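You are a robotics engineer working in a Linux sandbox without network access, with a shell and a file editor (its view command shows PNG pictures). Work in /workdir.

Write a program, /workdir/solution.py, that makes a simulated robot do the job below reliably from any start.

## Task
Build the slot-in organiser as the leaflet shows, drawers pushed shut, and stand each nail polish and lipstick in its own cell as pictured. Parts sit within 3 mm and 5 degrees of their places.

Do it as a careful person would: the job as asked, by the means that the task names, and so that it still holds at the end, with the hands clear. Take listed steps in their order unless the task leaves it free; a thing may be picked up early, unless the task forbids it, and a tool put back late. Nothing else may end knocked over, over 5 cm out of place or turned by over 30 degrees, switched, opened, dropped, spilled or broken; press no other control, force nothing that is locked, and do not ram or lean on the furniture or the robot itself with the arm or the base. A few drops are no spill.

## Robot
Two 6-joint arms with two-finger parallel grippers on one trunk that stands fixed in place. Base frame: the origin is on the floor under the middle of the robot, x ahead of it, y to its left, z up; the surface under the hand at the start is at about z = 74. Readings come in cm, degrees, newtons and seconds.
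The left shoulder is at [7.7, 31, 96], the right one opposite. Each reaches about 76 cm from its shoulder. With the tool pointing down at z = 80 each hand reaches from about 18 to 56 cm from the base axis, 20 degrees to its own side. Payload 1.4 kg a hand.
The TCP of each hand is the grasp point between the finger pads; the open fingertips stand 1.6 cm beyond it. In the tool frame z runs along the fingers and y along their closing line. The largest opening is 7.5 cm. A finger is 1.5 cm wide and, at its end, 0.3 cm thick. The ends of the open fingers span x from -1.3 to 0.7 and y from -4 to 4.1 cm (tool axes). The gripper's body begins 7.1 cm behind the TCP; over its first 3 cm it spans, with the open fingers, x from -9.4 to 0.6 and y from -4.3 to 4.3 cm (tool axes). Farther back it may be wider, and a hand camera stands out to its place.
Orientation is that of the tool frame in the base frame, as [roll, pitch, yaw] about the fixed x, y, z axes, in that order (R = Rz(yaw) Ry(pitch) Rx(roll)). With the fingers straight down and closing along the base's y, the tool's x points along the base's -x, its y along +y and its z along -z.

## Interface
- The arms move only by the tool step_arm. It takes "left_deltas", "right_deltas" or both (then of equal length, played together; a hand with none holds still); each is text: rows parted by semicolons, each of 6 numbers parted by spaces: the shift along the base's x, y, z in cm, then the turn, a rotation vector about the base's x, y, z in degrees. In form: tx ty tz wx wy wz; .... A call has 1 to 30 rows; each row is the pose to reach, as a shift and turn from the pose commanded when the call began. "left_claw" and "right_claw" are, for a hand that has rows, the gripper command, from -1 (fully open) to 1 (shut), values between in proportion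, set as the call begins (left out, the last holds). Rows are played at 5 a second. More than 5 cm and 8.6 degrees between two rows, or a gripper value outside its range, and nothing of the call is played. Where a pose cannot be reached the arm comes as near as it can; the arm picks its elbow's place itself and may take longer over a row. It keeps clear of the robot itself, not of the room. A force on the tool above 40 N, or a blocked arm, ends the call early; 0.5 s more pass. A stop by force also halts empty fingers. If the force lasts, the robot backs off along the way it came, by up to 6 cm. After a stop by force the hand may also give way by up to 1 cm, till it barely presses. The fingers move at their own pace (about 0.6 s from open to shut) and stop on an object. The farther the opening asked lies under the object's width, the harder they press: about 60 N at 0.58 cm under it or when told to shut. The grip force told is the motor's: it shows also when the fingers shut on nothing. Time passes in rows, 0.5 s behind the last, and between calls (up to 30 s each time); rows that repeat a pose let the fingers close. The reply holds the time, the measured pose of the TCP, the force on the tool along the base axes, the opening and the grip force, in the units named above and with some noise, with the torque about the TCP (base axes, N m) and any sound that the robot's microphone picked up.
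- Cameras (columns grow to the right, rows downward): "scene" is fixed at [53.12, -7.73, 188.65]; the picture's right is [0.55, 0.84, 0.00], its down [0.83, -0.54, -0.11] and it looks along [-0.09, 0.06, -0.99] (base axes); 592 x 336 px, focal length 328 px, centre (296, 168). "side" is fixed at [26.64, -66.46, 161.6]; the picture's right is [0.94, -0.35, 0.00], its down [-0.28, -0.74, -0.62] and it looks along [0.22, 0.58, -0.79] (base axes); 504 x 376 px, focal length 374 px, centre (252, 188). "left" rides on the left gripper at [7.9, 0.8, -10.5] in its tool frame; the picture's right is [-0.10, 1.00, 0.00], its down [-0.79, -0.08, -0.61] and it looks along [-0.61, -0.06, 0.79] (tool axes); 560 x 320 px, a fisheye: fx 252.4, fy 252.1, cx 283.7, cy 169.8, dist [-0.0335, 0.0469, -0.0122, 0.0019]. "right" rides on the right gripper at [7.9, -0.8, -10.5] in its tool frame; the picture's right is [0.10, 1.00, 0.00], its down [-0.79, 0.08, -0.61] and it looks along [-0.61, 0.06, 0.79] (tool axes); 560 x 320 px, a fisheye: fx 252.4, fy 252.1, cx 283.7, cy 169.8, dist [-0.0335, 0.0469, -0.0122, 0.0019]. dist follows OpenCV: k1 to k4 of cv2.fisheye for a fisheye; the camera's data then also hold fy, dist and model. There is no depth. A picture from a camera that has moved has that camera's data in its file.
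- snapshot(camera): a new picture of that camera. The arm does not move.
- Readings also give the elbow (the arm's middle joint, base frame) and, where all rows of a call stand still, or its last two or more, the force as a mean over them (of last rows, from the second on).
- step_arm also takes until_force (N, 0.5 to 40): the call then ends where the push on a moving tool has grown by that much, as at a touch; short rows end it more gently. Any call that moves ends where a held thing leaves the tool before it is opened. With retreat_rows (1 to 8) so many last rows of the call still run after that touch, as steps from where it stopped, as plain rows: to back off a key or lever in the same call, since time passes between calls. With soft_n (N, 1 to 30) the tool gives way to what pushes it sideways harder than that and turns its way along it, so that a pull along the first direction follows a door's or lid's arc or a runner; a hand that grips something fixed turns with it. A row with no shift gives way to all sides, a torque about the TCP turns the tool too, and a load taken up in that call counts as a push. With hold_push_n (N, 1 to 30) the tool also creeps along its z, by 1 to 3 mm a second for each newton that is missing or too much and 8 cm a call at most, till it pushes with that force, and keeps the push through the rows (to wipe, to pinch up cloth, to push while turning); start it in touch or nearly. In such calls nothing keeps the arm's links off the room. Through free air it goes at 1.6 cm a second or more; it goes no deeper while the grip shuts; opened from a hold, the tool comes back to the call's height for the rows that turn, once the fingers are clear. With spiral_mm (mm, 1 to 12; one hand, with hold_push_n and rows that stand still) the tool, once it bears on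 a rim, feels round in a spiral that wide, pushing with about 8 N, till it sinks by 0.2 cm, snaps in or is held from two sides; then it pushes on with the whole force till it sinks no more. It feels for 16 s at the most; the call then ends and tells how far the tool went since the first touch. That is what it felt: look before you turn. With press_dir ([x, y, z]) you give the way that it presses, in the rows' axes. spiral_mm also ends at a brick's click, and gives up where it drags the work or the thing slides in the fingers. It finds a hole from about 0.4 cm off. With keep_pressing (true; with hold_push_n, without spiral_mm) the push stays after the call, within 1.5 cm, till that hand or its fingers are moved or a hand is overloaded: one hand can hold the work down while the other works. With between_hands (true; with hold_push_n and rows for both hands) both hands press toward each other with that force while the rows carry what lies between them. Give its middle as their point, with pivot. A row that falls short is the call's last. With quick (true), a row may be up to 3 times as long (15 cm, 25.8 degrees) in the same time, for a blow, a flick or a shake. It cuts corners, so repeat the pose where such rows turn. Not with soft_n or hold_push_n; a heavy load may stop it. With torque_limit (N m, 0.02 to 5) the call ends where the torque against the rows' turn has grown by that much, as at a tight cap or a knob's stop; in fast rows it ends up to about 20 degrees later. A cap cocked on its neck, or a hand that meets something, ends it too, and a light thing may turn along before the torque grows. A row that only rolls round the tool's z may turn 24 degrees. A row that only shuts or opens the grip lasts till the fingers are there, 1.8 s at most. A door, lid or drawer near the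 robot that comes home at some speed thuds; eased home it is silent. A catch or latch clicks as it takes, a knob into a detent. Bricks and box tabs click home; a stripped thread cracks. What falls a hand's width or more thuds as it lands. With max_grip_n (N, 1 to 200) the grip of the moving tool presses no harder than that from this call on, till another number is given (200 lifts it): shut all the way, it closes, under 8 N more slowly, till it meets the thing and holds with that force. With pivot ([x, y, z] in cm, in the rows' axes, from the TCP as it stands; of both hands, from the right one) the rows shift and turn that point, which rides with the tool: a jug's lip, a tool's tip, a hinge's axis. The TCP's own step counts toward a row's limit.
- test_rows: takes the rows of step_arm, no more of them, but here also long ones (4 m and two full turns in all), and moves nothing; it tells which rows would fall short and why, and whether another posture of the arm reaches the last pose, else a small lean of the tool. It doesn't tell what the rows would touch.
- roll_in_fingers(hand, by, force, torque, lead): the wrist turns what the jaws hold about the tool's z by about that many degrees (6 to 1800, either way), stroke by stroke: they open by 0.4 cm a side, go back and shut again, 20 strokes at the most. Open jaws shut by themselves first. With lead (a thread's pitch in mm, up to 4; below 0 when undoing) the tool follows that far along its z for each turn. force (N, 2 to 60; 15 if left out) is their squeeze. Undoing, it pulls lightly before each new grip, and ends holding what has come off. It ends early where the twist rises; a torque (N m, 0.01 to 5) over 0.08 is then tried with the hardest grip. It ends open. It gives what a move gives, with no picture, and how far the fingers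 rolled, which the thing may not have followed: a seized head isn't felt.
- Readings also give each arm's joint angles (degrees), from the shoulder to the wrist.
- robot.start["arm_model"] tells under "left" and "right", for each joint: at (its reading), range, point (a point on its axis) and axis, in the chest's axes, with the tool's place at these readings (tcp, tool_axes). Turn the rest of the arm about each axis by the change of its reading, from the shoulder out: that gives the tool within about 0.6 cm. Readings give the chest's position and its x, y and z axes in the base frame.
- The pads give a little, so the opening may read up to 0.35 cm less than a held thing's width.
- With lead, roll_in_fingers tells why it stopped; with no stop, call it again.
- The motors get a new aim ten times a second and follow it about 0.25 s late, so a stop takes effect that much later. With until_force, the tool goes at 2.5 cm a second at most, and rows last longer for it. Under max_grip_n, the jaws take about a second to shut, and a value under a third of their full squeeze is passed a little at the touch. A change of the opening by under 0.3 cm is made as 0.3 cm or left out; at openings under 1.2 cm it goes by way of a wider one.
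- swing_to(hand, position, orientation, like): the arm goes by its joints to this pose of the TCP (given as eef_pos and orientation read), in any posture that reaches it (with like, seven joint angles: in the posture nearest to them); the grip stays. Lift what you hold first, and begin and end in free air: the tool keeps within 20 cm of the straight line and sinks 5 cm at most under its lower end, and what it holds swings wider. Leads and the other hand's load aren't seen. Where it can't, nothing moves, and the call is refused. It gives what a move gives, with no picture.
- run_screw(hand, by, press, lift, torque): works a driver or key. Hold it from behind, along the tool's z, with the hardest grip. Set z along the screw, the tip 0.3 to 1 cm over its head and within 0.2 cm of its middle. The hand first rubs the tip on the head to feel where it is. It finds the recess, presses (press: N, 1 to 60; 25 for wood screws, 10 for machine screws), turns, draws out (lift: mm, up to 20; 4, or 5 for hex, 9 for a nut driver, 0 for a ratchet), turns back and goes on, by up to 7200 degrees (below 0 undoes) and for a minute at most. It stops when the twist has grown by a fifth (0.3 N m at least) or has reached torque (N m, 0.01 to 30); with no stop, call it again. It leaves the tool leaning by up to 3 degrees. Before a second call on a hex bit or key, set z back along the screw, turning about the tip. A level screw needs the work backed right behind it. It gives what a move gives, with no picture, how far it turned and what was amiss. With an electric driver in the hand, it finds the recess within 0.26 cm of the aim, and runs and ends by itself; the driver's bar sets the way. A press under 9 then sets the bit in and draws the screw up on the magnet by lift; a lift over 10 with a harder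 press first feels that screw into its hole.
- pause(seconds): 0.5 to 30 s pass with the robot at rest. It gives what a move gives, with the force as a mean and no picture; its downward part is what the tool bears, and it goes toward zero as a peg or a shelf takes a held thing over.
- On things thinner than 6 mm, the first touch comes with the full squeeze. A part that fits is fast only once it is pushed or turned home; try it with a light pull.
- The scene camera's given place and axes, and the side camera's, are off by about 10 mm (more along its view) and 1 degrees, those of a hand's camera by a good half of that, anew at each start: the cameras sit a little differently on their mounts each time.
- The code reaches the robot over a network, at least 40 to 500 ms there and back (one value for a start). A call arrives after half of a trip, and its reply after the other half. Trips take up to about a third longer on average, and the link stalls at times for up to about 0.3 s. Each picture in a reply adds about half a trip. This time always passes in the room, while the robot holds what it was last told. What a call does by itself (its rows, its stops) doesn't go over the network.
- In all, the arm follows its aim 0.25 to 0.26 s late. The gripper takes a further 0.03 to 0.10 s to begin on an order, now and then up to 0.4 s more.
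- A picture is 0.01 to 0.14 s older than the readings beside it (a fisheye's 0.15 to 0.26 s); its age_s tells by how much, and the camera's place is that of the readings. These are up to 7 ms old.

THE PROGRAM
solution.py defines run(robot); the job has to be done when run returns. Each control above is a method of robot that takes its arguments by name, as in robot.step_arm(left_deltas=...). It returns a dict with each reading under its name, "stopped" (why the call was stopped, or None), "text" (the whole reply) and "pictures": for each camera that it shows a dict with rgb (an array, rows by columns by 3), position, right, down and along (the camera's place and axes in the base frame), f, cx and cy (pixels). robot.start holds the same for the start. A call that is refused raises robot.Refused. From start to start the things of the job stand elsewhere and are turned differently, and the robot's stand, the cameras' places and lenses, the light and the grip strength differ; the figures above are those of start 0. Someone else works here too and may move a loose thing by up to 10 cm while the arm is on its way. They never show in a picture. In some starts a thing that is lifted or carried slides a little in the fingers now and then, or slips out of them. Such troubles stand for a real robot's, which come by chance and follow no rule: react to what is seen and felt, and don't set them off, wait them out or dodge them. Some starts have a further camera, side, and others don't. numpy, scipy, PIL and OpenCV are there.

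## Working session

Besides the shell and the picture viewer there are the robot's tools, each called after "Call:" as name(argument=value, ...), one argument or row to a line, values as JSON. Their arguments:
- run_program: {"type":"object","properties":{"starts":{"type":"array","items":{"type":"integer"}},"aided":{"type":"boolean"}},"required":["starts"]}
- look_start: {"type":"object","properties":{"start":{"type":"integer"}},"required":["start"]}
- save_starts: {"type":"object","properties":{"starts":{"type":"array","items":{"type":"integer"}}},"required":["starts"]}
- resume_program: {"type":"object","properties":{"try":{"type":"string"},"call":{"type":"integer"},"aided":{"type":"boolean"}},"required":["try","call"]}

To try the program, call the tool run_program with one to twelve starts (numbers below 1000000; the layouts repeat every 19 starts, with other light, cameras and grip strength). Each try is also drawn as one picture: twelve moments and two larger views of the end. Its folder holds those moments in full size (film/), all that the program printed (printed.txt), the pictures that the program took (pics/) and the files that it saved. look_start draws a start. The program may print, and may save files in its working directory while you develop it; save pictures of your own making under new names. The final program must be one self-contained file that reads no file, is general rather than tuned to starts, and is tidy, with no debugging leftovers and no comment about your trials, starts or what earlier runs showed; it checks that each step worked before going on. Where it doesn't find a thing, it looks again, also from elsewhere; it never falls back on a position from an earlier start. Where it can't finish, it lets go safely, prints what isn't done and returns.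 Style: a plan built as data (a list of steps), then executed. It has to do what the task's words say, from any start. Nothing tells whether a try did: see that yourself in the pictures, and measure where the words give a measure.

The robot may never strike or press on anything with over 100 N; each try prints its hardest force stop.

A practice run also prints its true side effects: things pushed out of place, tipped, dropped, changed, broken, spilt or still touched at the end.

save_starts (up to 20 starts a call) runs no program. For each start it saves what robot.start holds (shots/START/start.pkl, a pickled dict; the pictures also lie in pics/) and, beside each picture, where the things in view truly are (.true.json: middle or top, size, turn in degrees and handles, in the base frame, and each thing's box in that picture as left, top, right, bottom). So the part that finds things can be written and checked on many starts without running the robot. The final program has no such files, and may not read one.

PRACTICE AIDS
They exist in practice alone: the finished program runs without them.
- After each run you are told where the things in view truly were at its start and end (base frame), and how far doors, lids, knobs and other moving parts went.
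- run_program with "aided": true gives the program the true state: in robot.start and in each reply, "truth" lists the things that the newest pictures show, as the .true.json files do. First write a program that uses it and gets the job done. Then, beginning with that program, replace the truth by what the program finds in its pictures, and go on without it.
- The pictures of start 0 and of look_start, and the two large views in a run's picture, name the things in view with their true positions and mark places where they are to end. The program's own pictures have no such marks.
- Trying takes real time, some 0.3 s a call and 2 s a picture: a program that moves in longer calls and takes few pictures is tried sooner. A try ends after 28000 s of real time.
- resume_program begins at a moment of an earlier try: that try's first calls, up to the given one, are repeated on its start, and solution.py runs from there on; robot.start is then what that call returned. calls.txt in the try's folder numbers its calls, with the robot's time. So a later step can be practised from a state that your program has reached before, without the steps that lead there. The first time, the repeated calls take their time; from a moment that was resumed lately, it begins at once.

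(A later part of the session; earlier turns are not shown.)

```bash
cd /workdir && cat src/35_gripper.py src/40_fit.py
```

```text
class Convex:
    """A convex lump that hides what lies behind it."""

    def __init__(self, points, margin=0.0):
        self.points = np.array(points)
        planes = np.unique(ConvexHull(points).equations.round(5), axis=0)
        self.normals, self.limits = planes[:, :3], margin - planes[:, 3]

    def hides(self, eye, points):
        slope, room = (points - eye) @ self.normals.T, self.limits - self.normals @ eye
        share = room / np.where(np.abs(slope) < 1e-9, 1e-9, slope)
        enter = np.where(slope < 0, share, -np.inf).max(1)
        leave = np.where(slope >= 0, share, np.inf).min(1)
        return (enter < leave) & (enter < 1) & (leave > 0)


# A finger in the tool's axes, y measured from its inner face: (x from, x to, thickness, z) from the tip back,
# and the line that its outline takes for the hand's own camera.
FINGER = [(-0.7, 0.62, 0.28, 1.55), (-2.95, 0.66, 0.75, -1.23), (-6.3, 0.68, 2.5, -5.3), (-7.8, 0.68, 2.6, -7.1)]
FINGER_OUTLINE = [(-4.71, 0.18, -3.4), (-0.84, 0, 1.34), (0.57, 0, 1.54), (0.63, 0.27, 1.53), (0.66, 0.75, -1.23),
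                  (0.68, 2.1, -4.5)]
TIP, OPEN = 1.55, 7.5


class Fingers:
    """The outline of both fingers at one opening."""

    def __init__(self, opening):
        pieces = []
        for side in (-1, 1):
            line = (np.array(FINGER_OUTLINE) + (0, opening / 2, 0)) * (1, side, 1)
            for a, b, way in zip(line, line[1:], (1, 1, 0, -1, -1)):
                shares = np.linspace(0.1, 0.9, int(np.linalg.norm(b - a) / 0.15)) if way else (0.4, 0.6)
                inward = (0, way * side, 0) if way else -UP
                pieces += [np.r_[a + share * (b - a), unit(b - a), inward] for share in shares]
        self.points, self.runs, self.inward = np.split(np.array(pieces), 3, axis=1)
        self.material = "dark"

    def outline(self, eye):
        return self.points, self.runs, -self.inward, self.inward, np.full(len(self.points), OUTER)


class Gripper:
    """A gripper at one opening, as far as it hides things."""

    def __init__(self, opening, margin=0.12):
        self.lumps = []
        for side in (-1, 1):
            rings = [[(x, side * (opening / 2 + y), z) for x in (x0, x1) for y in (0, thick)]
                     for x0, x1, thick, z in FINGER]
            self.lumps += [Convex(rings[0] + rings[1], margin), Convex(sum(rings[1:], []), margin)]
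        self.lumps.append(Convex(corners(box(-9.4, 0.7, -4.6, 4.6, -16, -6.0)), margin))

    def hides(self, eye, points):
        return np.any([lump.hides(eye, points) for lump in self.lumps], 0)
# ----------------------------------------------------------------------------------------------
# Fitting shapes to the edges in pictures
# ----------------------------------------------------------------------------------------------


# Hue, its leeway and the least saturation of each paint.
PAINTS = {"red": (359, 7, 0.52), "orange": (21, 7, 0.56), "yellow": (51, 9, 0.5), "green": (106, 18, 0.33),
          "teal": (177, 14, 0.36), "blue": (226, 8, 0.4), "purple": (285, 18, 0.27), "pink": (343, 7, 0.3)}


def likeness(material, rgb, faint=False):
    """How much each colour looks like the material, from 0 to 1; it may be allowed to look faint, as it does in
    glare and in shade."""
    r, g, b = rgb[..., 0], rgb[..., 1], rgb[..., 2]
    top, low = rgb.max(-1) + 1, rgb.min(-1) + 1
    if material == "wood":
        return ramp((r - b) / top, 0.17, 0.3) * ramp((g - b) / (np.abs(r - b) + 1), 0.25, 0.38) * ramp(r + 40 * faint, 40, 70)
    if material == "white":
        return ramp(low / top + 0.08 * faint, 0.66, 0.8) * ramp(top + 40 * faint, 65, 105) * ramp(r / (g + 1), 0.93, 0.97)
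    if material == "rose":
        return ramp((r - g) / top, 0.06, 0.14) * ramp((g - b) / (np.abs(r - b) + 1), 0.45, 0.3) * ramp(r, 60, 90)
    if material == "table":
        green = ramp((g - r) / top, 0.02, 0.05) * ramp(np.abs(g - b) / top, 0.09, 0.05)
        return green * ramp(low / top, 0.7, 0.8) * ramp(top, 65, 85) * ramp(top, 225, 200)
    if material == "dark":
        return ramp(top, 125, 85) * ramp(top - low, 45, 25)
    hue, leeway, saturation = PAINTS[material]
    off = np.abs(wrap(np.degrees(np.arctan2(math.sqrt(3) * (g - b), 2 * r - g - b)) - hue))
    if faint:
        return ramp(1 - low / top, 0.1, 0.2) * ramp(off, 3 * leeway, 2 * leeway)
    return ramp(1 - low / top, saturation - 0.14, saturation) * ramp(off, 1.8 * leeway, leeway) * ramp(top, 25, 45)


# The colour mix that is higher on a part than beside it.
CONTRAST = {"wood": (1, 0.15, -1), "rose": (1, -0.6, 0), "dark": (-0.4, -0.4, -0.4)}


class Node:
    """A pose that a fit may change."""

    def __init__(self, T):
        self.T = np.array(T, float)


class Body:
    """A shape or a picture that rides on a node."""

    def __init__(self, what, node, at=None, shaded=False):
        self.what, self.node, self.at, self.shaded = what, node, np.eye(4) if at is None else at, shaded

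    @property
    def T(self):
        return self.node.T @ self.at


class Edges:
    """The visible edge pieces of one body in one view, and how well the picture fits beside each."""

    FINE = 0.5

    def __init__(self, view, body, screens):
        self.view, self.body, self.slop = view, body, 0.7 * isinstance(body.what, Round)
        picture, to_camera = view.what, inv(view.T) @ body.T
        p, t, out, inward, kind = body.what.outline(inv(to_camera)[:3, 3])
        P = apply(to_camera, p)
        pixels = picture.project(P)
        keep = picture.inside(pixels, 5) & (P[:, 2] > 1)
        world = apply(body.T, p + 0.02 * out)
        for screen in screens:
            if keep.any():
                back = inv(screen.T)
                keep[keep] = ~screen.what.hides(apply(back, view.T[:3, 3]), apply(back, world[keep]))
        p, t, inward, kind, P, pixels = (a[keep] for a in (p, t, inward, kind, P, pixels))
        slope = np.stack([(picture.project(P + d) - pixels) / 1e-3 for d in 1e-3 * np.eye(3)], -1)
        run = np.einsum("nij,nj->ni", slope, t @ to_camera[:3, :3].T)
        normal = unit(run[:, ::-1] * (1, -1))
        normal *= np.where(np.einsum("ni,nij,nj->n", normal, slope, inward @ to_camera[:3, :3].T) > 0, -1, 1)[:, None]
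        weight = np.minimum(1, np.linalg.norm(run, axis=1) / 16) * self._clear(p, t, pixels, normal)
        keep = np.diff(np.floor(np.cumsum(np.minimum(1, 2 * weight))), prepend=0) > 0
        self.p, self.kind, self.pixels, self.normal = p[keep], kind[keep, None], pixels[keep], normal[keep]
        self.weight = np.maximum(weight[keep], 0.5)
        self.slope = np.einsum("ni,nij->nj", self.normal, slope[keep])

    @staticmethod
    def _clear(p, t, pixels, normal):
        """Low for pieces that another edge runs close beside."""
        clear = np.ones(len(p))
        if len(p) > 1:
            i, j = cKDTree(pixels).query_pairs(5.0, output_type="ndarray").T
            gap = np.abs(((pixels[j] - pixels[i]) * normal[i]).sum(1))
            other = np.linalg.norm(np.cross(p[j] - p[i], t[i]), axis=1) > 0.15
            beside = other & (np.abs((normal[i] * normal[j]).sum(1)) > 0.9)
            for k in (i, j):
                np.minimum.at(clear, k[beside], 0.15 + 0.85 * ramp(gap[beside], 2.0, 3.5))
        return clear

    def search(self, radius):
        """Scores every place along each piece's normal."""
        picture, material = self.view.what, self.body.what.material
        self.places = np.arange(-radius - 3, radius + 3.01, self.FINE)
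        line = self.pixels[:, None] + self.places[:, None] * self.normal[:, None]
        side = 1.3 * self.normal[:, None, ::-1] * (1, -1)
        colours = sum(picture.colours(line + k * side) for k in (-1, 0, 1)) / 3
        change = ndimage.gaussian_filter1d(colours, 0.6 / self.FINE, axis=1, order=1, mode="nearest") / self.FINE
        self.strength = np.linalg.norm(change, axis=-1) / math.sqrt(3)
        own = likeness(material, colours, faint=self.body.shaded)
        if material in PAINTS:
            own = np.maximum(own, 0.5 * likeness(material, colours, faint=True))
            own = np.where(self.kind == CAP, likeness("dark", colours), own)
        glossy = (self.kind == CAP) | (self.kind == BRIGHT) & (material == "rose")
        if glossy.any():
            own = np.maximum(own, glossy * likeness("white", colours))
        beyond = np.roll(own, -round(2.5 / self.FINE), axis=1) * (material == "dark")
        own = np.roll(own, round(2 / self.FINE), axis=1) * (1 - beyond)
        outer = 0.2 - (change @ CONTRAST[material]) / (self.strength + 1) if material in CONTRAST else 1
        falls = np.where(self.kind == BRIGHT, -change.mean(-1) / (self.strength + 1), outer)
        if self.body.shaded:
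            falls = np.where((self.kind == BRIGHT) & (material == "wood"), falls, outer)
        gate = (0.1 + 0.9 * own) * (0.05 + 0.95 * ramp(falls, 0.0, 0.3)) * picture.inside(line)
        crest = self.strength / (ndimage.maximum_filter1d(self.strength, round(3 / self.FINE) + 1, axis=1) + 1e-6)
        self.score = gate * crest**4 * self.strength**2 / (self.strength**2 + (8 if self.body.shaded else 20))

    def nearest(self, width):
        """For each piece the best edge near it: its distance in pixels and its score."""
        s = self.strength
        peak = (s[:, 1:-1] >= s[:, :-2]) & (s[:, 1:-1] > s[:, 2:])
        nearness = 1 / (1 + (self.places[1:-1] / (width + self.slop)) ** 2)
        k = np.argmax(peak * self.score[:, 1:-1] * nearness, axis=1) + 1
        rows = np.arange(len(k))
        a, b, c = s[rows, k - 1], s[rows, k], s[rows, k + 1]
        between = np.clip(0.5 * (a - c) / np.minimum(a - 2 * b + c, -1e-6), -1, 1)
        return self.places[k] + between * self.FINE, self.score[rows, k] * peak[rows, k - 1]

    def jacobian(self, slots):
        """How far each piece moves along its normal for steps of the free nodes."""
        J = np.zeros((len(self.p), 6 * len(slots)))
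        world, pull = apply(self.body.T, self.p), self.slope @ self.view.T[:3, :3].T
        for node, sign in ((self.body.node, 1), (self.view.node, -1)):
            if node in slots:
                local, along = apply(inv(node.T), world), pull @ node.T[:3, :3]
                J[:, slots[node]] += sign * np.c_[along, np.cross(local, along) * RAD]
        return J


class Fit:
    """Finds the poses of free nodes from the edges of bodies in views and from ties between nodes."""

    def __init__(self):
        self.slots, self.ties, self.sights, self.edges = {}, [], [], []
        self.random = np.random.default_rng(0)

    def tie(self, node, to, at, spread, pivot=None):
        """Frees a node: it lies near `at` on the node `to` (None for the room). The spread is six deviations or
        a covariance, in the node's axes moved by `pivot`."""
        self.slots.setdefault(node, slice(6 * len(self.slots), 6 * len(self.slots) + 6))
        root = np.diag(spread) if np.ndim(spread) == 1 else np.linalg.cholesky(spread)
        self.ties.append((node, to, at, np.linalg.inv(root), np.eye(4) if pivot is None else pivot))

    def see(self, view, bodies, screens=()):
        hiding = [b for b in list(bodies) + list(screens) if hasattr(b.what, "hides")]
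        self.sights += [(view, body, hiding) for body in bodies]

    def _prior(self):
        A, r = np.zeros((6 * len(self.ties), 6 * len(self.slots))), np.zeros(6 * len(self.ties))
        for index, (node, to, at, stiffness, pivot) in enumerate(self.ties):
            rows, home = slice(6 * index, 6 * index + 6), (at if to is None else to.T @ at) @ pivot
            r[rows] = -stiffness @ offset(home, node.T @ pivot)
            A[rows, self.slots[node]] = stiffness @ adjoint(inv(pivot))
            if to in self.slots:
                A[rows, self.slots[to]] -= stiffness @ adjoint(inv(home) @ to.T)
        return A.T @ A, A.T @ r

    def _move(self, x):
        for node, slot in self.slots.items():
            node.T = node.T @ step(x[slot])

    def _look(self, radius):
        self.edges = [e for e in (Edges(*sight) for sight in self.sights) if len(e.p)]
        for e in self.edges:
            e.search(radius)
        return bool(self.edges)

    def sweep(self, radius=24, tries=1200):
        """Tries many poses within the ties and moves to the one that lays most pieces on edges."""
        if not self._look(radius):
            return self
        H, g = self._prior()
        J = np.vstack([e.jacobian(self.slots) for e in self.edges])
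        score = np.vstack([e.score * e.weight[:, None] for e in self.edges])
        some = np.linspace(0, len(J) - 1, min(len(J), 220)).astype(int)
        J, score = J[some], score[some] * 100 / len(some)
        root, home = np.linalg.cholesky(np.linalg.inv(H)), np.linalg.solve(H, g)
        reach, axes = np.linalg.svd(J @ root, full_matrices=False)[1:]
        root = root @ axes[reach > 0.3 * math.sqrt(len(J))].T
        if not root.shape[1]:
            return self
        moves, rest = J @ root / Edges.FINE, J @ home / Edges.FINE + (score.shape[1] - 1) / 2
        rows = np.arange(len(J))
        crowd = self.random.normal(size=(2 * tries, root.shape[1]))
        crowd[0] = np.linalg.lstsq(J @ root, -J @ home, rcond=None)[0]
        shape = np.linalg.cholesky(np.linalg.inv(moves.T @ moves * Edges.FINE**2 / len(J) + np.eye(root.shape[1]) * 4))
        for blur in (4.0, 3.0, 2.2, 1.6, 1.2, 0.9, 0.7):
            bell = np.exp(-0.5 * (np.arange(-24, 25) * Edges.FINE / blur) ** 2)
            wide = ndimage.grey_dilation(np.log(score + 1e-3), structure=np.log(bell + 1e-9)[None], mode="nearest")
            wide = np.exp(wide)
            wide[:, [0, -1]] = 0
            at = np.clip(np.rint(crowd @ moves.T + rest).astype(int), 0, wide.shape[1] - 1)
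            merit = wide[rows, at].sum(1) - 0.4 * (crowd**2).sum(1)
            best = crowd[np.argsort(-merit)[:tries // 30]]
            jitter = self.random.normal(size=(tries, root.shape[1])) @ shape.T
            crowd = np.vstack([best, np.repeat(best, 30, 0) + jitter * blur * self.random.uniform(0.1, 0.7, (tries, 1))])
        self._move(home + root @ best[0])
        return self

    def refine(self, widths=(2.0, 1.2, 0.8, 0.6)):
        """Draws the pieces onto the edges next to them."""
        for width in widths:
            H, g = self._prior()
            self.covariance = np.linalg.inv(H)
            if not self._look(max(3, round(2.5 * width))):
                break
            J = np.vstack([e.jacobian(self.slots) for e in self.edges])
            d, score = np.hstack([e.nearest(width) for e in self.edges])
            weight, x = score * np.concatenate([e.weight for e in self.edges]), np.zeros(len(g))
            reach = width + np.concatenate([np.full(len(e.p), e.slop) for e in self.edges])
            for _ in range(6):
                w = weight / (1 + ((d - J @ x) / reach) ** 2) ** 2
                self.covariance = np.linalg.inv(H + J.T @ (J * w[:, None]))
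                x = self.covariance @ (g + J.T @ (w * d))
            self._move(x)
        return self

    def support(self, body=None, view=None):
        """The share of a body's visible pieces that lie on an edge, and their number."""
        hits = count = 0.0
        for e in self.edges:
            if body in (None, e.body) and view in (None, e.view):
                d, score = e.nearest(0.8)
                hits += (e.weight * ramp(score, 0.1, 0.4) * ramp(np.abs(d) - e.slop, 1.4, 0.7)).sum()
                count += e.weight.sum()
        return hits / max(count, 1e-6), count

    def doubt(self, node):
        """The covariance that is left in a node's pose, in its own axes."""
        return self.covariance[self.slots[node], self.slots[node]]
```

```bash
cd /workdir && cat src/50_arm.py
```

```text
# ----------------------------------------------------------------------------------------------
# The arms
# ----------------------------------------------------------------------------------------------

DOWN = turn(y=180)
LIMITS = np.array([[-148, 173], [-88, 118], [22, 175], [-88, 88], [2, 178], [-118, 118]], float)
UPPER_ARM, FOREARM, ELBOW_SET = 26.4, math.hypot(24.5, 6), math.degrees(math.atan2(6, 24.5))
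WRIST = np.array([-4.4, 0, -16.63])
STIFFNESS = np.array([80, 80, 80, 10, 10, 10]) * RAD  # N m for a degree that a joint trails its command
FRICTION = np.array([0.12, 0.33, 0.12, 0.18, 0.2, 0.22])  # degrees that a joint trails as it moves
REST = np.array([-40.0, -15.0, 105.0, 80.0, 90.0, 0.0])


@functools.lru_cache
def hand_balls(opening):
    """Balls (x, y, z, radius) that fill the fingers, the gripper and its camera, in the tool's axes."""
    x0, x1, thick, z = np.array(FINGER)[::-1].T
    balls = []
    for at in (1.4, 0.9, 0.4, -0.3, -1.1, -2.1, -3.3, -4.7, -6.2):
        radius, low, high = np.interp(at, z, thick) / 2, np.interp(at, z, x0), np.interp(at, z, x1)
        across = np.linspace(low + radius, high - radius, max(3, round((high - low) / (2.2 * radius + 0.3))))
        balls += [(x, side * (opening / 2 + radius), at, radius) for x in across for side in (-1, 1)]
    balls += [(x, y, -8.6, 1.7) for x in (-7.9, -5.6, -3.2, -0.9) for y in (-3.2, -1.1, 1.1, 3.2)]
    balls += [(-4.4, y, -12, 3.6) for y in (-1.5, 1.5)] + [(2, 0, -12.5, 2.4), (5, 0, -13, 2.4), (8.5, 0, -11.5, 2.9)]
    return np.array(balls + [(*WRIST, 4.6)])


BULK = np.array([(x, y, -8.6, 1.7) for x in (-7.9, -0.9) for y in (-3.2, 3.2)] + [(8.5, 0, -11.5, 2.9), (-4.4, 0, -12, 4.6)])


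def trunk_gaps(points, radii):
    """The distance from balls to the plate that the arms stand on."""
    ahead, above = points[..., 0] - 16.0, points[..., 2] - 88.5
    return np.hypot(np.maximum(ahead, 0), np.maximum(above, 0)) + np.minimum(np.maximum(ahead, above), 0) - radii


class Arm:
    """One arm: its kinematics, its readings, and how far the hand truly lies from them."""

    def __init__(self, name, start):
        self.name, self.side = name, 1 if name == "right" else -1
        self.foot, self.wall = np.array([6.0, -30.0 * self.side, 96.0]), -100.0 * self.side
        self.take(start)
        self.aim, self.sent = self.read.copy(), self.read.copy()
        self.joints, self.drag = self.solve(self.read)[0], np.zeros(6)
        self.push, self.spot, self.trim = np.zeros(3), np.zeros(3), np.zeros(3)
        self.lens = Picture(start["pictures"][name])
        self.given_mount = inv(self.read) @ self.lens.T
        self.mount = self.given_mount.copy()
        self.looks, self.errors = np.zeros((0, 4, 4)), np.zeros((0, 6))
        self.doubt = np.diag([0.5, 0.5, 0.5, 2.2, 2.2, 2.2]) ** 2
        self.seen_at = self.read.copy()
        self.holds, self.adrift = None, False

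    def take(self, reply):
        """Takes over the readings of a reply."""
        angles = reply[self.name + "_orientation"]
        self.read = pose(reply[self.name + "_eef_pos"], Rotation.from_euler("xyz", angles, degrees=True).as_matrix())
        self.opening = reply[self.name + "_grip_width"]
        self.squeeze = reply[self.name + "_gripper_force"]
        self.force = np.array(reply[self.name + "_wrist_force"], float)

    def solve(self, T):
        """Joint angles for one pose or many, and the slack to the limits of reach (about cm; below 0 if beyond)."""
        R = T[..., :3, :3]
        W = T[..., :3, 3] + R @ WRIST - self.foot
        phi = np.arctan2(W[..., 1], W[..., 0])
        c, s = np.cos(phi), np.sin(phi)
        out, across = c[..., None] * R[..., 0, :] + s[..., None] * R[..., 1, :], c[..., None] * R[..., 1, :]
        across = across - s[..., None] * R[..., 0, :]
        pitch = np.arctan2(-out[..., 2], -R[..., 2, 2])
        swing, roll = np.arcsin(np.clip(across[..., 2], -1, 1)), np.arctan2(-across[..., 0], across[..., 1])
        r, z = np.hypot(W[..., 0], W[..., 1]) - 2 + 7.4 * np.sin(pitch), W[..., 2] + 7.4 * np.cos(pitch)
        a, b, far = UPPER_ARM, FOREARM, np.hypot(r, z)
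        span = np.minimum(far, a + b - 0.15)
        shoulder = np.arctan2(r, z) - np.arccos(np.clip((a * a + span * span - b * b) / (2 * a * span), -1, 1))
        elbow = np.arccos(np.clip((span * span - a * a - b * b) / (2 * a * b), -1, 1)) + ELBOW_SET * RAD
        q = np.stack([self.side * phi, shoulder, elbow, pitch - shoulder - elbow + math.pi,
                      math.pi / 2 - self.side * swing, -self.side * roll], -1) / RAD
        room = np.minimum(q - LIMITS[:, 0] + (0, 0, 90, 0, 0, 0), LIMITS[:, 1] - q).min(-1)
        return q, np.minimum(a + b - far, room / 5)

    def slack(self, T):
        """How far one pose or many are from the limits of reach, from the trunk and from the wall."""
        bulk = BULK[:, :3] @ np.swapaxes(T[..., :3, :3], -1, -2) + T[..., None, :3, 3]
        gaps = np.minimum(trunk_gaps(bulk, BULK[:, 3]) + 0.5, self.wall_gaps(bulk, BULK[:, 3]) - 1)
        return np.minimum(self.solve(T)[1], gaps.min(-1))

    def wall_gaps(self, points, radii):
        """The distance from balls to the wall at this arm's end of the table; the links need more room there."""
        return self.side * (points[..., 1] - self.wall) - radii - np.where(radii > 4, 5.5, 1)

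    def links(self, q):
        """The tool's pose for joint angles, and the places of shoulder, elbow, forearm's end and wrist."""
        plane, pitch = rot((0, 0, self.side * q[0])), q[1] + q[2] + q[3] - 180
        parts = [(0, (2, 0, 0)), (q[1], (0, 0, UPPER_ARM)), (q[1] + q[2] - 90, (24.5, 0, 6)), (pitch, (0, 0, -7.4))]
        points = self.foot + np.cumsum([plane @ rot((0, angle, 0)) @ part for angle, part in parts], 0)
        R = plane @ rot((0, pitch, 0)) @ rot((self.side * (90 - q[4]), 0, 0)) @ rot((0, 0, -self.side * q[5]))
        R = R @ DOWN[:3, :3]
        return pose(points[3] - R @ WRIST, R), points

    def jacobian(self, q):
        """The shift (cm) and turn (degrees) of the tool for a degree of each joint, in the room's axes."""
        T, points = self.links(q)
        plane = rot((0, 0, self.side * q[0]))
        swing = plane @ rot((0, q[1] + q[2] + q[3] - 180, 0))[:, 0]
        axes = np.array([self.side * UP, *[plane[:, 1]] * 3, -self.side * swing, self.side * T[:3, 2]])
        levers = T[:3, 3] - np.array([self.foot, *points, points[3]])
        return np.vstack([np.cross(axes, levers).T * RAD, axes.T])

    def command(self, read, push, spot):
        """The pose to ask for so that the soft joints get to a reading against their friction, bear what the hand
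        holds and push with a force (room axes) at a spot (tool axes)."""
        q = np.clip(self.solve(read)[0], *LIMITS.T)
        self.drag, self.joints = np.clip(self.drag + (q - self.joints) / 0.15, -1, 1), q
        forces = [(push, spot)]
        if self.holds:
            forces.append((self.holds.weight * UP, apply(self.holds.at, self.holds.middle)))
        J = self.jacobian(q)
        torque = sum(force @ J[:3] / RAD + np.cross(read[:3, :3] @ at, force) @ J[3:] for force, at in forces) / 100
        trimmed = self.solve(pose(self.trim) @ read)[0]
        return self.links(np.clip(trimmed + FRICTION * self.drag + torque / STIFFNESS, *LIMITS.T))[0]

    def balls(self, T, opening):
        """Balls round the hand and the links of the arm, in the room."""
        shoulder, elbow, end, _ = self.links(self.solve(T)[0])[1]
        links = np.vstack([np.linspace(shoulder, elbow, 5)[2:], np.linspace(elbow, end, 6)[1:]])
        return np.vstack([moved(T, hand_balls(round(opening, 1))), np.c_[links, np.full(len(links), 4.6)]])

    def laden(self, T):
        """Balls round the arm as it is now and what it holds, at another pose."""
        load = [moved(T @ self.holds.at, self.holds.balls)] if self.holds else []
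        return np.vstack([self.balls(T, self.opening)] + load)

    def plane(self, T):
        """The turn of the plane that the arm works in at a pose."""
        W = apply(T, WRIST) - self.foot
        return rot((0, 0, math.atan2(W[1], W[0]) / RAD))

    def error(self, read):
        """The error to expect at one reading or amid many, in the axes of the arm's plane: near the last look the
        one seen there, else a mean in which recent looks from like poses count most."""
        if not len(self.looks):
            return np.zeros(6)
        unlike = (((self.looks - read.reshape(-1, 4, 4).mean(0))[:, :3] / (1.4, 1.4, 1.4, 15)) ** 2).sum((1, 2))
        weights = 1 / (0.3 + unlike + np.arange(len(unlike))[::-1] / 60) ** 2
        return self.errors[-1] + ramp(unlike[-1], 0.3, 1.5) * (weights @ self.errors / weights.sum() - self.errors[-1])

    def true(self, read):
        """The true pose for a reading."""
        plane, error = self.plane(read), self.error(read)
        return pose(read[:3, 3] + plane @ error[:3], rot(plane @ error[3:]) @ read[:3, :3])

    def reading(self, true):
        """The readings at which the hand has one true pose or many."""
        read = np.array(true)
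        for _ in range(3 if read.ndim == 2 else 1):
            W, error = read[..., :3, 3] + read[..., :3, :3] @ WRIST - self.foot, self.error(read)
            phi = np.arctan2(W[..., 1], W[..., 0])
            c, s, zero = np.cos(phi), np.sin(phi), 0 * phi
            plane = np.stack([c, -s, zero, s, c, zero, zero, zero, zero + 1], -1).reshape(np.shape(phi) + (3, 3))
            read[..., :3, 3] = true[..., :3, 3] - plane @ error[:3]
            read[..., :3, :3] = plane @ rot(-error[3:]) @ np.swapaxes(plane, -1, -2) @ true[..., :3, :3]
        return read

    @property
    def T(self):
        return self.true(self.read)

    def spread(self, wider=1.0):
        """The covariance of the true pose, in the tool's axes; it grows with the way since the last look."""
        far, angle = np.array(apart(self.seen_at, self.read)) + 8 * (wider - 1)
        shifted, turned = min(0.5, 0.06 + 0.015 * far + 0.005 * angle), min(1.6, 0.2 + 0.025 * far + 0.012 * angle)
        grown = self.doubt + np.diag([shifted] * 3 + [turned] * 3) ** 2 * wider**2
        return rotated(grown, self.read[:3, :3].T @ self.plane(self.read))

    def learn(self, true, covariance):
        """Takes over a true pose that was seen."""
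        back = self.plane(self.read).T
        error = np.r_[back @ (true[:3, 3] - self.read[:3, 3]), back @ rotvec(true[:3, :3] @ self.read[:3, :3].T)]
        self.looks, self.errors = np.vstack([self.looks, self.read[None]]), np.vstack([self.errors, error])
        self.doubt, self.seen_at = rotated(covariance, back @ self.read[:3, :3]), self.read.copy()

    def outward(self, T, lean):
        """A pose leant about its TCP so that the fingers point away from the arm's foot."""
        way = unit((T[:3, 3] - self.foot) * (1, 1, 0))
        return about(T[:3, 3], lean * np.cross(way, UP)) @ T

    def within_reach(self, T):
        """A true pose, leant outward as little as it takes to reach it."""
        leant = np.array([self.outward(T, lean) for lean in range(0, 42, 2)])
        return leant[np.argmax(np.minimum(self.slack(self.reading(leant)), 1.2))]


def paced(start, poses, pace, turning):
    """One pose for each row along a list of poses: at most `pace` cm and `turning` degrees from row to row."""
    poses = [start] + list(poses)
    costs = [max(far / pace, angle / turning, 1e-6) for far, angle in map(apart, poses, poses[1:])]
    marks = np.r_[0, np.cumsum(costs)]
    count = max(1, math.ceil(marks[-1] - 1e-3))
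    if count > 3:
        speeds = np.r_[0.3, 0.7, np.ones(count - 2), 0.7, 0.3]
    else:
        speeds = np.ones(count)
    rows = []
    for mark in np.cumsum(speeds) / speeds.sum() * marks[-1]:
        k = min(np.searchsorted(marks, mark), len(costs))
        rows.append(blend(poses[k - 1], poses[k], min(1.0, (mark - marks[k - 1]) / costs[k - 1])))
    return rows
```

```bash
cd /workdir && cat src/60_world.py
```

```text
# ----------------------------------------------------------------------------------------------
# What is known of the room, and the robot's moves and looks in it
# ----------------------------------------------------------------------------------------------

TABLE, TABLE_LENGTH, LONGEST_ROW = 74.0, 160.0, (4.8, 8.3)

# How far a thing may lie from where it is taken to be: deviations along and about its axes.
ROUGH = np.array([1.2, 1.2, 0.05, 0.2, 0.2, 4.0])
STANDING = np.array([0.3, 0.3, 0.05, 0.2, 0.2, 2.0])
IN_HAND = np.array([0.4, 0.05, 0.4, 1.2, 4.0, 1.0])
RAILED = np.array([0.3, 0.15, 0.03, 3.5, 0.2, 0.5])
LEANING = np.array([0.5, 0.15, 0.03, 7.0, 0.2, 0.5])
RUNNING = np.array([0.1, 0.8, 0.03, 0.2, 0.1, 1.0])
LET_GO = np.array([0.15, 0.15, 0.25, 1.5, 1.5, 1.0])
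ON_FLOOR = np.array([0.3, 0.05, 0.02, 0.5, 1.0, 1.0])
SEATED = np.array([0.03, 0.03, 0.03, 0.3, 0.1, 0.1])
DENSITY = {"wood": 0.65, "white": 1.15, "rose": 1.0}


class Failed(Exception):
    """A step that did not work out."""


class Blocked(Failed):
    """A move that the robot did not finish."""


class Thing:
    """A part: loose in the room, or riding at a pose on a hand or on the base."""

    def __init__(self, name, shape):
        self.name, self.shape = name, shape
        self.on, self.at, self.spread = None, None, np.zeros(6)
        self.pivot = np.eye(4)
        self.attempts, self.missed, self.unchecked = 0, [], None
        self.upset = self.toppled = False
        low, high = shape.hull
        self.middle = (low + high) / 2
        self.weight = DENSITY.get(shape.material, 0.8) * np.prod(np.diff(shape.boxes, axis=1), -1).sum() / 100
        self.balls = np.vstack([self._filled(b) for b in ([shape.hull] if isinstance(shape, Solid) else shape.boxes)])

    @staticmethod
    def _filled(b):
        radius = min(0.75, (b[1] - b[0]).min() / 2)
        marks = [np.linspace(low + radius, high - radius, math.ceil((high - low - 2 * radius) / 1.6 - 1e-6) + 1)
                 for low, high in b.T]
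        return np.array([(*point, radius) for point in itertools.product(*marks)])

    @property
    def T(self):
        return self.at if self.on is None else self.on.T @ self.at

    @property
    def centre(self):
        return apply(self.T, self.middle)

    @property
    def held(self):
        return isinstance(self.on, Arm)

    @property
    def ways(self):
        return (LYING_GRASPS if self.toppled else GRASPS)[self.shape]

    def rides_on(self, other):
        return self.on is other or isinstance(self.on, Thing) and self.on.rides_on(other)

    def put(self, on, at, spread, pivot=None):
        """Sets where the thing is. Its spread counts about a pivot: by default its origin, or level axes if it lies."""
        self.on, self.at, self.spread, self.pivot = on, np.array(at), np.array(spread, float), pivot
        if not self.held:
            self.toppled = isinstance(self.shape, Round) and tilt_of(at) > 60
            self.pivot = pose(self.middle, at[:3, :3].T) if self.toppled else np.eye(4)


def gaps_to_boxes(balls, T, boxes):
    """The distance from each ball to the boxes of something that stands at T."""
    points = apply(inv(T), balls[:, :3])[:, None]
    beyond = np.maximum(boxes[:, 0] - points, points - boxes[:, 1])
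    distance = np.linalg.norm(np.maximum(beyond, 0), axis=-1) + np.minimum(beyond.max(-1), 0)
    return distance.min(1) - balls[:, 3]


def gaps_to_balls(a, b):
    return (cdist(a[:, :3], b[:, :3]) - b[:, 3]).min(1) - a[:, 3]


class World:
    def __init__(self, robot):
        self.robot = robot
        self.left, self.right = self.arms = [Arm(name, robot.start) for name in ("left", "right")]
        self.things = {name: Thing(name, shape) for name, shape in SHAPES.items()}
        self.fixtures, self.lost, self.top, self.tints, self.scene_shift = [], [], None, {}, np.zeros(3)
        self.site, self.rack_home, self.rack_near, self.kept_free = None, None, None, np.zeros((0, 4))

    def __getitem__(self, name):
        return self.things[name]

    def other(self, arm):
        return self.left if arm is self.right else self.right

    def known(self):
        return [thing for thing in self.things.values() if thing.at is not None]

    def trays(self):
        return [thing for thing in self.known() if thing.shape in (TRAY, RACK)]

    def small(self):
        """The bottles and drawers that stand about."""
        return [thing for thing in self.known() if thing.on is None and thing.name in POLISHES + LIPSTICKS + DRAWERS]

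    def near(self, point, count=6, reach=22.0):
        """The things that stand next to a point."""
        things = [thing for thing in self.known() if not thing.held]
        far = {thing: gaps_to_boxes(np.r_[point, 0][None], thing.T, thing.shape.hull[None])[0] for thing in things}
        return [thing for thing in sorted(things, key=far.get)[:count] if far[thing] < reach]

    def shaded(self, thing):
        """Whether a thing is the base or a panel under the deck."""
        deck = self["deck"]
        below = thing.shape in (BASE, BACK, SIDE) and deck.at is not None and deck.centre[2] > thing.centre[2] + 2
        return below and np.linalg.norm(deck.centre - thing.centre) < 14

    def floor(self, point):
        """The height of what a thing stands on at a point."""
        on_tray = any((np.abs(apply(inv(tray.T), point)[:2]) < tray.shape.hull[1, :2]).all() for tray in self.trays())
        return TABLE + TRAY_FLOOR * on_tray

    def on_table(self, points):
        """How far points lie inside the table's edge."""
        return -(points[..., :2] @ self.top[:, :2].T + self.top[:, 2]).max(-1)

    def play(self, arm, readings, push=(0, 0, 0), spot=(0, 0, 0), rest=0, claw=None, nudges=()):
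        """Takes a hand through readings, one for each row, while its push changes to the one given; nudges add
        to the push row by row."""
        shares = np.r_[np.minimum(1, np.arange(1, len(readings) + 1) / min(len(readings), 5)), np.ones(rest)][:, None]
        pushes, spots = arm.push + shares * (push - arm.push), arm.spot + shares * (spot - arm.spot)
        pushes[:len(nudges)] += np.reshape(nudges, (-1, 3))
        rows = [arm.sent]
        for T in map(arm.command, list(readings) + [readings[-1]] * rest, pushes, spots):
            count = 1 + int(max(np.array(apart(rows[-1], T)) / LONGEST_ROW))
            rows += [blend(rows[-1], T, (k + 1) / count) for k in range(count)]
        arm.push, arm.spot, arm.aim = np.array(push, float), np.array(spot, float), readings[-1]
        for first in range(1, len(rows), 30):
            self._send(arm, rows[first:first + 30], claw)

    def _send(self, arm, rows, claw):
        deltas = [np.r_[T[:3, 3] - arm.sent[:3, 3], rotvec(T[:3, :3] @ arm.sent[:3, :3].T)] for T in rows]
        arguments = {arm.name + "_deltas": ";".join(" ".join(f"{v:.4f}" for v in row) for row in deltas)}
        if claw is not None:
            arguments[arm.name + "_claw"] = claw
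        try:
            reply = self.robot.step_arm(**arguments)
        except self.robot.Refused as refusal:
            arm.aim = arm.read.copy()
            raise Blocked(str(refusal)) from refusal
        for each in self.arms:
            each.take(reply)
        arm.sent = rows[-1]
        if reply["stopped"] or "as far as the arm can" in reply["text"]:
            arm.aim, arm.push, arm.trim, arm.adrift = arm.read.copy(), np.zeros(3), np.zeros(3), True
            arm.sent = arm.read.copy() if reply["stopped"] else arm.command(arm.read, arm.push, arm.spot)
            raise Blocked(reply["stopped"] or f"the {arm.name} arm could not go on")

    def move(self, arm, poses, pace=1.0, turning=4.0, rest=2, **pushing):
        """Moves a hand through true poses, on straight lines."""
        self.play(arm, paced(arm.aim, [arm.reading(T) for T in poses], pace, turning), rest=rest, **pushing)

    def glide(self, arm, poses, pace=1.0, turning=4.0, learning=0.5):
        """Moves a hand through free air, and learns by how much it misses its aim."""
        self.move(arm, poses, pace, turning, rest=3)
        miss = arm.aim[:3, 3] - arm.read[:3, 3]
        if np.linalg.norm(miss) > 1.4:
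            self.back_off(arm)
            raise Failed(f"something is in the way of the {arm.name} hand")
        arm.trim = np.clip(arm.trim + learning * miss, -0.7, 0.7)

    def back_off(self, arm):
        """Raises a hand into free air, and takes what it then misses its aim by as a drift of its command."""
        self.move(arm, [arm.within_reach(shift(z=2) @ arm.T)], 0.6, rest=3)
        arm.sent, arm.adrift = arm.read @ inv(arm.aim) @ arm.sent, False

    def relax(self, arm):
        """Lets a hand stay where it has got to, without pushing."""
        self.play(arm, [blend(arm.aim, arm.read, share) for share in (0.5, 1)], rest=1)

    def grip(self, arm, opening):
        """Sets the fingers to an opening; at 0 they shut on what is between them."""
        if not opening or abs(opening - arm.opening) > 0.3:
            claw = float(np.clip(1 - 2 * opening / 7.55, -1, 1))
            self.play(arm, [arm.aim], arm.push, arm.spot, rest=1 if opening > arm.opening else 3, claw=claw)

    def picture(self, camera, balance=False):
        picture = Picture(self.robot.snapshot(camera=camera)["pictures"][camera])
        if balance:
            self.tints.setdefault(camera, []).extend(table_tint(picture))
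        if self.tints.get(camera):
            picture.balance(np.median(self.tints[camera], 0))
        return picture

    def calibrate(self, arm, pictures):
        """Finds where a hand's camera sits, from the outline of its fingers at given openings."""
        node, tool, fit = Node(arm.given_mount), Node(np.eye(4)), Fit()
        fit.tie(node, None, arm.given_mount, [0.55, 0.55, 0.55, 0.45, 0.45, 0.45])
        for picture, opening in pictures:
            fit.see(Body(picture, node), [Body(Fingers(opening), tool)])
        fit.sweep(40).sweep(10).refine()
        arm.mount = node.T
        return fit.support()[0] > 0.8

    def gaps(self, balls, but=()):
        """For each ball the distance (up to 5) to the table, the walls, the trunk and what no hand holds."""
        least = np.min([balls[:, 2] - balls[:, 3] - TABLE, trunk_gaps(balls, balls[:, 3]) + 0.5]
                       + [arm.wall_gaps(balls, balls[:, 3]) for arm in self.arms], 0)
        return self.gaps_to_things(balls, but, least)

    def gaps_to_things(self, balls, but=(), least=5.0):
        least = np.minimum(least, np.full(len(balls), 5.0))
        for thing in self.known() + self.fixtures:
            if thing not in but and not thing.held:
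                T = thing.T
                close = gaps_to_boxes(balls, T, thing.shape.hull[None]) < least
                least[close] = np.minimum(least[close], gaps_to_boxes(balls[close], T, thing.shape.boxes))
        return least

    def room(self, poses, balls, but=()):
        """The least gap that balls riding on each of many poses leave to what stands about."""
        points = np.swapaxes(poses[:, :3, :3] @ balls[:, :3].T, 1, 2) + poses[:, None, :3, 3]
        every = np.c_[points.reshape(-1, 3), np.tile(balls[:, 3], len(poses))]
        return self.gaps(every, but).reshape(len(poses), len(balls)).min(1)

    def look(self, arms, things):
        """Takes a picture with each of these hands and fits the hands and these things to them."""
        return sighting(self, {arm: self.hand_picture(arm) for arm in arms}, things)

    def hand_picture(self, arm, balance=False):
        picture = self.picture(arm.name, balance)
        arm.read = picture.T @ inv(arm.given_mount)
        return picture


class Sight:
    """Pictures of the hands' cameras taken at one moment, and what they tell about hands and things. With `wider`
    over 1, the hands and what they hold are sought farther from where they are taken to be."""

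    def __init__(self, world, pictures, things, wider=1.0):
        self.world, self.wider = world, wider
        self.things = [thing for thing in things if thing.at is not None]
        self.nodes = {each: Node(each.T) for each in world.arms + world.known()}
        self.views = {arm: Body(picture, self.nodes[arm], arm.mount) for arm, picture in pictures.items()}
        self.bodies = {thing: Body(thing.shape, self.nodes[thing], shaded=world.shaded(thing)) for thing in world.known()}
        near = [thing for thing in world.known() if thing not in self.things
                and any(np.linalg.norm(thing.centre - other.centre) < 22 for other in self.things)]
        self.screens = [self.bodies[thing] for thing in near]
        self.screens += [Body(Gripper(arm.opening), self.nodes[arm]) for arm in world.arms]
        self.last, self.alone, self.shown, self.strays = None, {}, {}, []

    def _see(self, fit, arms, things, bodies=None):
        rest = [self.bodies[thing] for thing in self.things if thing not in things]
        for arm in arms:
            fit.see(self.views[arm], bodies or [self.bodies[thing] for thing in things], rest + self.screens)
        return fit

    def _sweep(self, fit, mover, radius, tries):
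        """Sweeps for a hand or a thing, and takes along what rides on it."""
        before = self.nodes[mover].T
        for reach in (radius, 20)[:1 + (radius > 45)]:
            fit.sweep(round(reach), tries)
        for thing in self.bodies:
            if thing.rides_on(mover):
                self.nodes[thing].T = self.nodes[mover].T @ inv(before) @ self.nodes[thing].T

    def _spread(self, thing):
        if thing in self.strays:
            return ROUGH * (1.2, 1.2, 1, 1, 1, 1.5)
        widest = np.minimum(4 * thing.spread, IN_HAND * self.wider / 1.5)
        return np.maximum(thing.spread, widest) if thing.held and self.wider > 1 else thing.spread

    def _tie(self, fit, thing):
        fit.tie(self.nodes[thing], self.nodes.get(thing.on), thing.at, self._spread(thing), thing.pivot)

    def _sweep_hand(self, arm):
        standing = [thing for thing in self.things if not thing.held]
        loose = min([thing.spread[:2].max() for thing in standing if thing.on is None], default=0.0)
        spread = arm.spread(self.wider) + rotated(np.diag([loose, loose, 0, 0, 0, loose * 2]) ** 2, arm.read[:3, :3].T)
        size, fit = math.sqrt(np.diag(spread) @ [1, 1, 1, 0.1, 0.1, 0.1] / 3), Fit()
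        fit.tie(self.nodes[arm], None, arm.T, spread)
        self._see(fit, [arm], standing)
        if arm.holds in self.things:
            held = Body(arm.holds.shape, self.nodes[arm], inv(self.nodes[arm].T) @ self.nodes[arm.holds].T)
            self._see(fit, [other for other in self.views if other is not arm], [arm.holds], [held])
        if size > 0.1:
            self._sweep(fit, arm, min(70, 8 + 30 * size), 1200 if self.wider == 1 else 3600)

    def _sweep_thing(self, thing, arms):
        spread, fit = self._spread(thing), Fit()
        size = spread[:3].max() + 0.1 * spread[3:].max()
        if size > 0.35:
            self._tie(fit, thing)
            self._sweep(self._see(fit, arms, [thing]), thing, min(40, 6 + 20 * size), 600)

    def fit(self):
        """Sweeps for each hand, then for each uncertain thing, and refines all together. A loose thing that does not
        show among others that do is sought farther off."""
        for arm in sorted(self.views, key=lambda each: each.holds is not None):
            if arm.holds in self.things and len(self.views) > 1:
                self._sweep_thing(arm.holds, [arm])
            self._sweep_hand(arm)
        for thing in self.things:
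            if thing.held or len(self.things) > 1:
                self._sweep_thing(thing, self.views)
        self.settle()
        if any(self.sure(thing, 30) for thing in self.things if not thing.held):
            self.strays = [thing for thing in self.things
                           if thing.on is None and self.shown[thing][0] < 0.5 and self.shown[thing][1] > 20]
        for thing in self.strays:
            self._sweep_thing(thing, self.views)
        return self.settle() if self.strays else self

    def settle(self):
        self.last = fit = Fit()
        for arm in self.views:
            fit.tie(self.nodes[arm], None, arm.T, arm.spread(self.wider))
        for thing in self.things:
            self._tie(fit, thing)
        self._see(fit, self.views, self.things).refine()
        self.alone = {thing: fit.support(self.bodies[thing]) for thing in self.things}
        for thing in self.things:
            shares, pieces = np.array([self.alone[each] for each in self.things if each is thing or each.rides_on(thing)]).T
            self.shown[thing] = (shares @ pieces / max(pieces.sum(), 1e-6), pieces.sum())
        return self

    def borne_out(self):
        """How well the worst of the pictures, and what the hands hold, agree with the fit."""
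        shares = [self.last.support(view=view) for view in self.views.values()]
        shares += [np.add(self.shown[thing], (0.25 * isinstance(thing.shape, Round), 0))
                   for thing in self.things if thing.held]
        return min([share for share, pieces in shares if pieces > 15], default=0.0)

    def merit(self):
        """By how many pieces the fit is borne out rather than not."""
        share, pieces = self.last.support()
        return (share - 0.45) * pieces

    def sure(self, thing, pieces=15):
        """Whether a thing, with what it carries, showed where it was fitted."""
        least = (0.42 if isinstance(thing.shape, Round) else 0.58) + 0.1 * (thing in self.strays)
        return (np.array([self.shown[thing], self.alone[thing]]) > [(least, pieces), (0.7, 40)]).all(1).any()

    def placed(self, arm):
        """Whether the pictures tell where a hand is: by what it sees, or by what it is seen to hold."""
        shares = [self.last.support(self.bodies[thing], self.views[arm]) for thing in self.things if not thing.held]
        shares += [self.last.support(self.bodies[arm.holds], view) for other, view in self.views.items()
                   if arm.holds in self.things and other is not arm and self.placed(other)]
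        return self.last.support(view=self.views[arm])[0] > 0.45 and any(s > 0.62 and n > 15 for s, n in shares)

    def adopt(self):
        """Takes over the hands and the things that were well seen."""
        for arm in filter(self.placed, self.views):
            arm.learn(self.nodes[arm].T, self.last.doubt(self.nodes[arm]))
        for thing in filter(self.sure, self.things):
            node = self.nodes[thing]
            thing.at = node.T if thing.on is None else inv(self.nodes[thing.on].T) @ node.T
            if thing.on is None:
                to_pivot = adjoint(inv(thing.pivot))
                left = np.sqrt(np.diag(to_pivot @ self.last.doubt(node) @ to_pivot.T))
                thing.spread = np.minimum(self._spread(thing), np.maximum(left, [0.1, 0.1, 0.03, 0.1, 0.1, 0.4]))
            elif thing.held and len(self.views) > 1:
                thing.spread = np.minimum(thing.spread, IN_HAND / 2.5)
        return self


def sighting(world, pictures, things):
    """The best fit to some pictures; one that agrees with nothing is left out."""
    sight = Sight(world, pictures, things).fit()
    if sight.borne_out() < 0.68:
        wide = Sight(world, pictures, things, 2.5).fit()
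        sight = wide if wide.last.support()[0] > sight.last.support()[0] + 0.04 else sight
    good = {arm: picture for arm, picture in pictures.items() if arm.holds or sight.placed(arm)}
    return sighting(world, good, things) if 0 < len(good) < len(pictures) else sight
```

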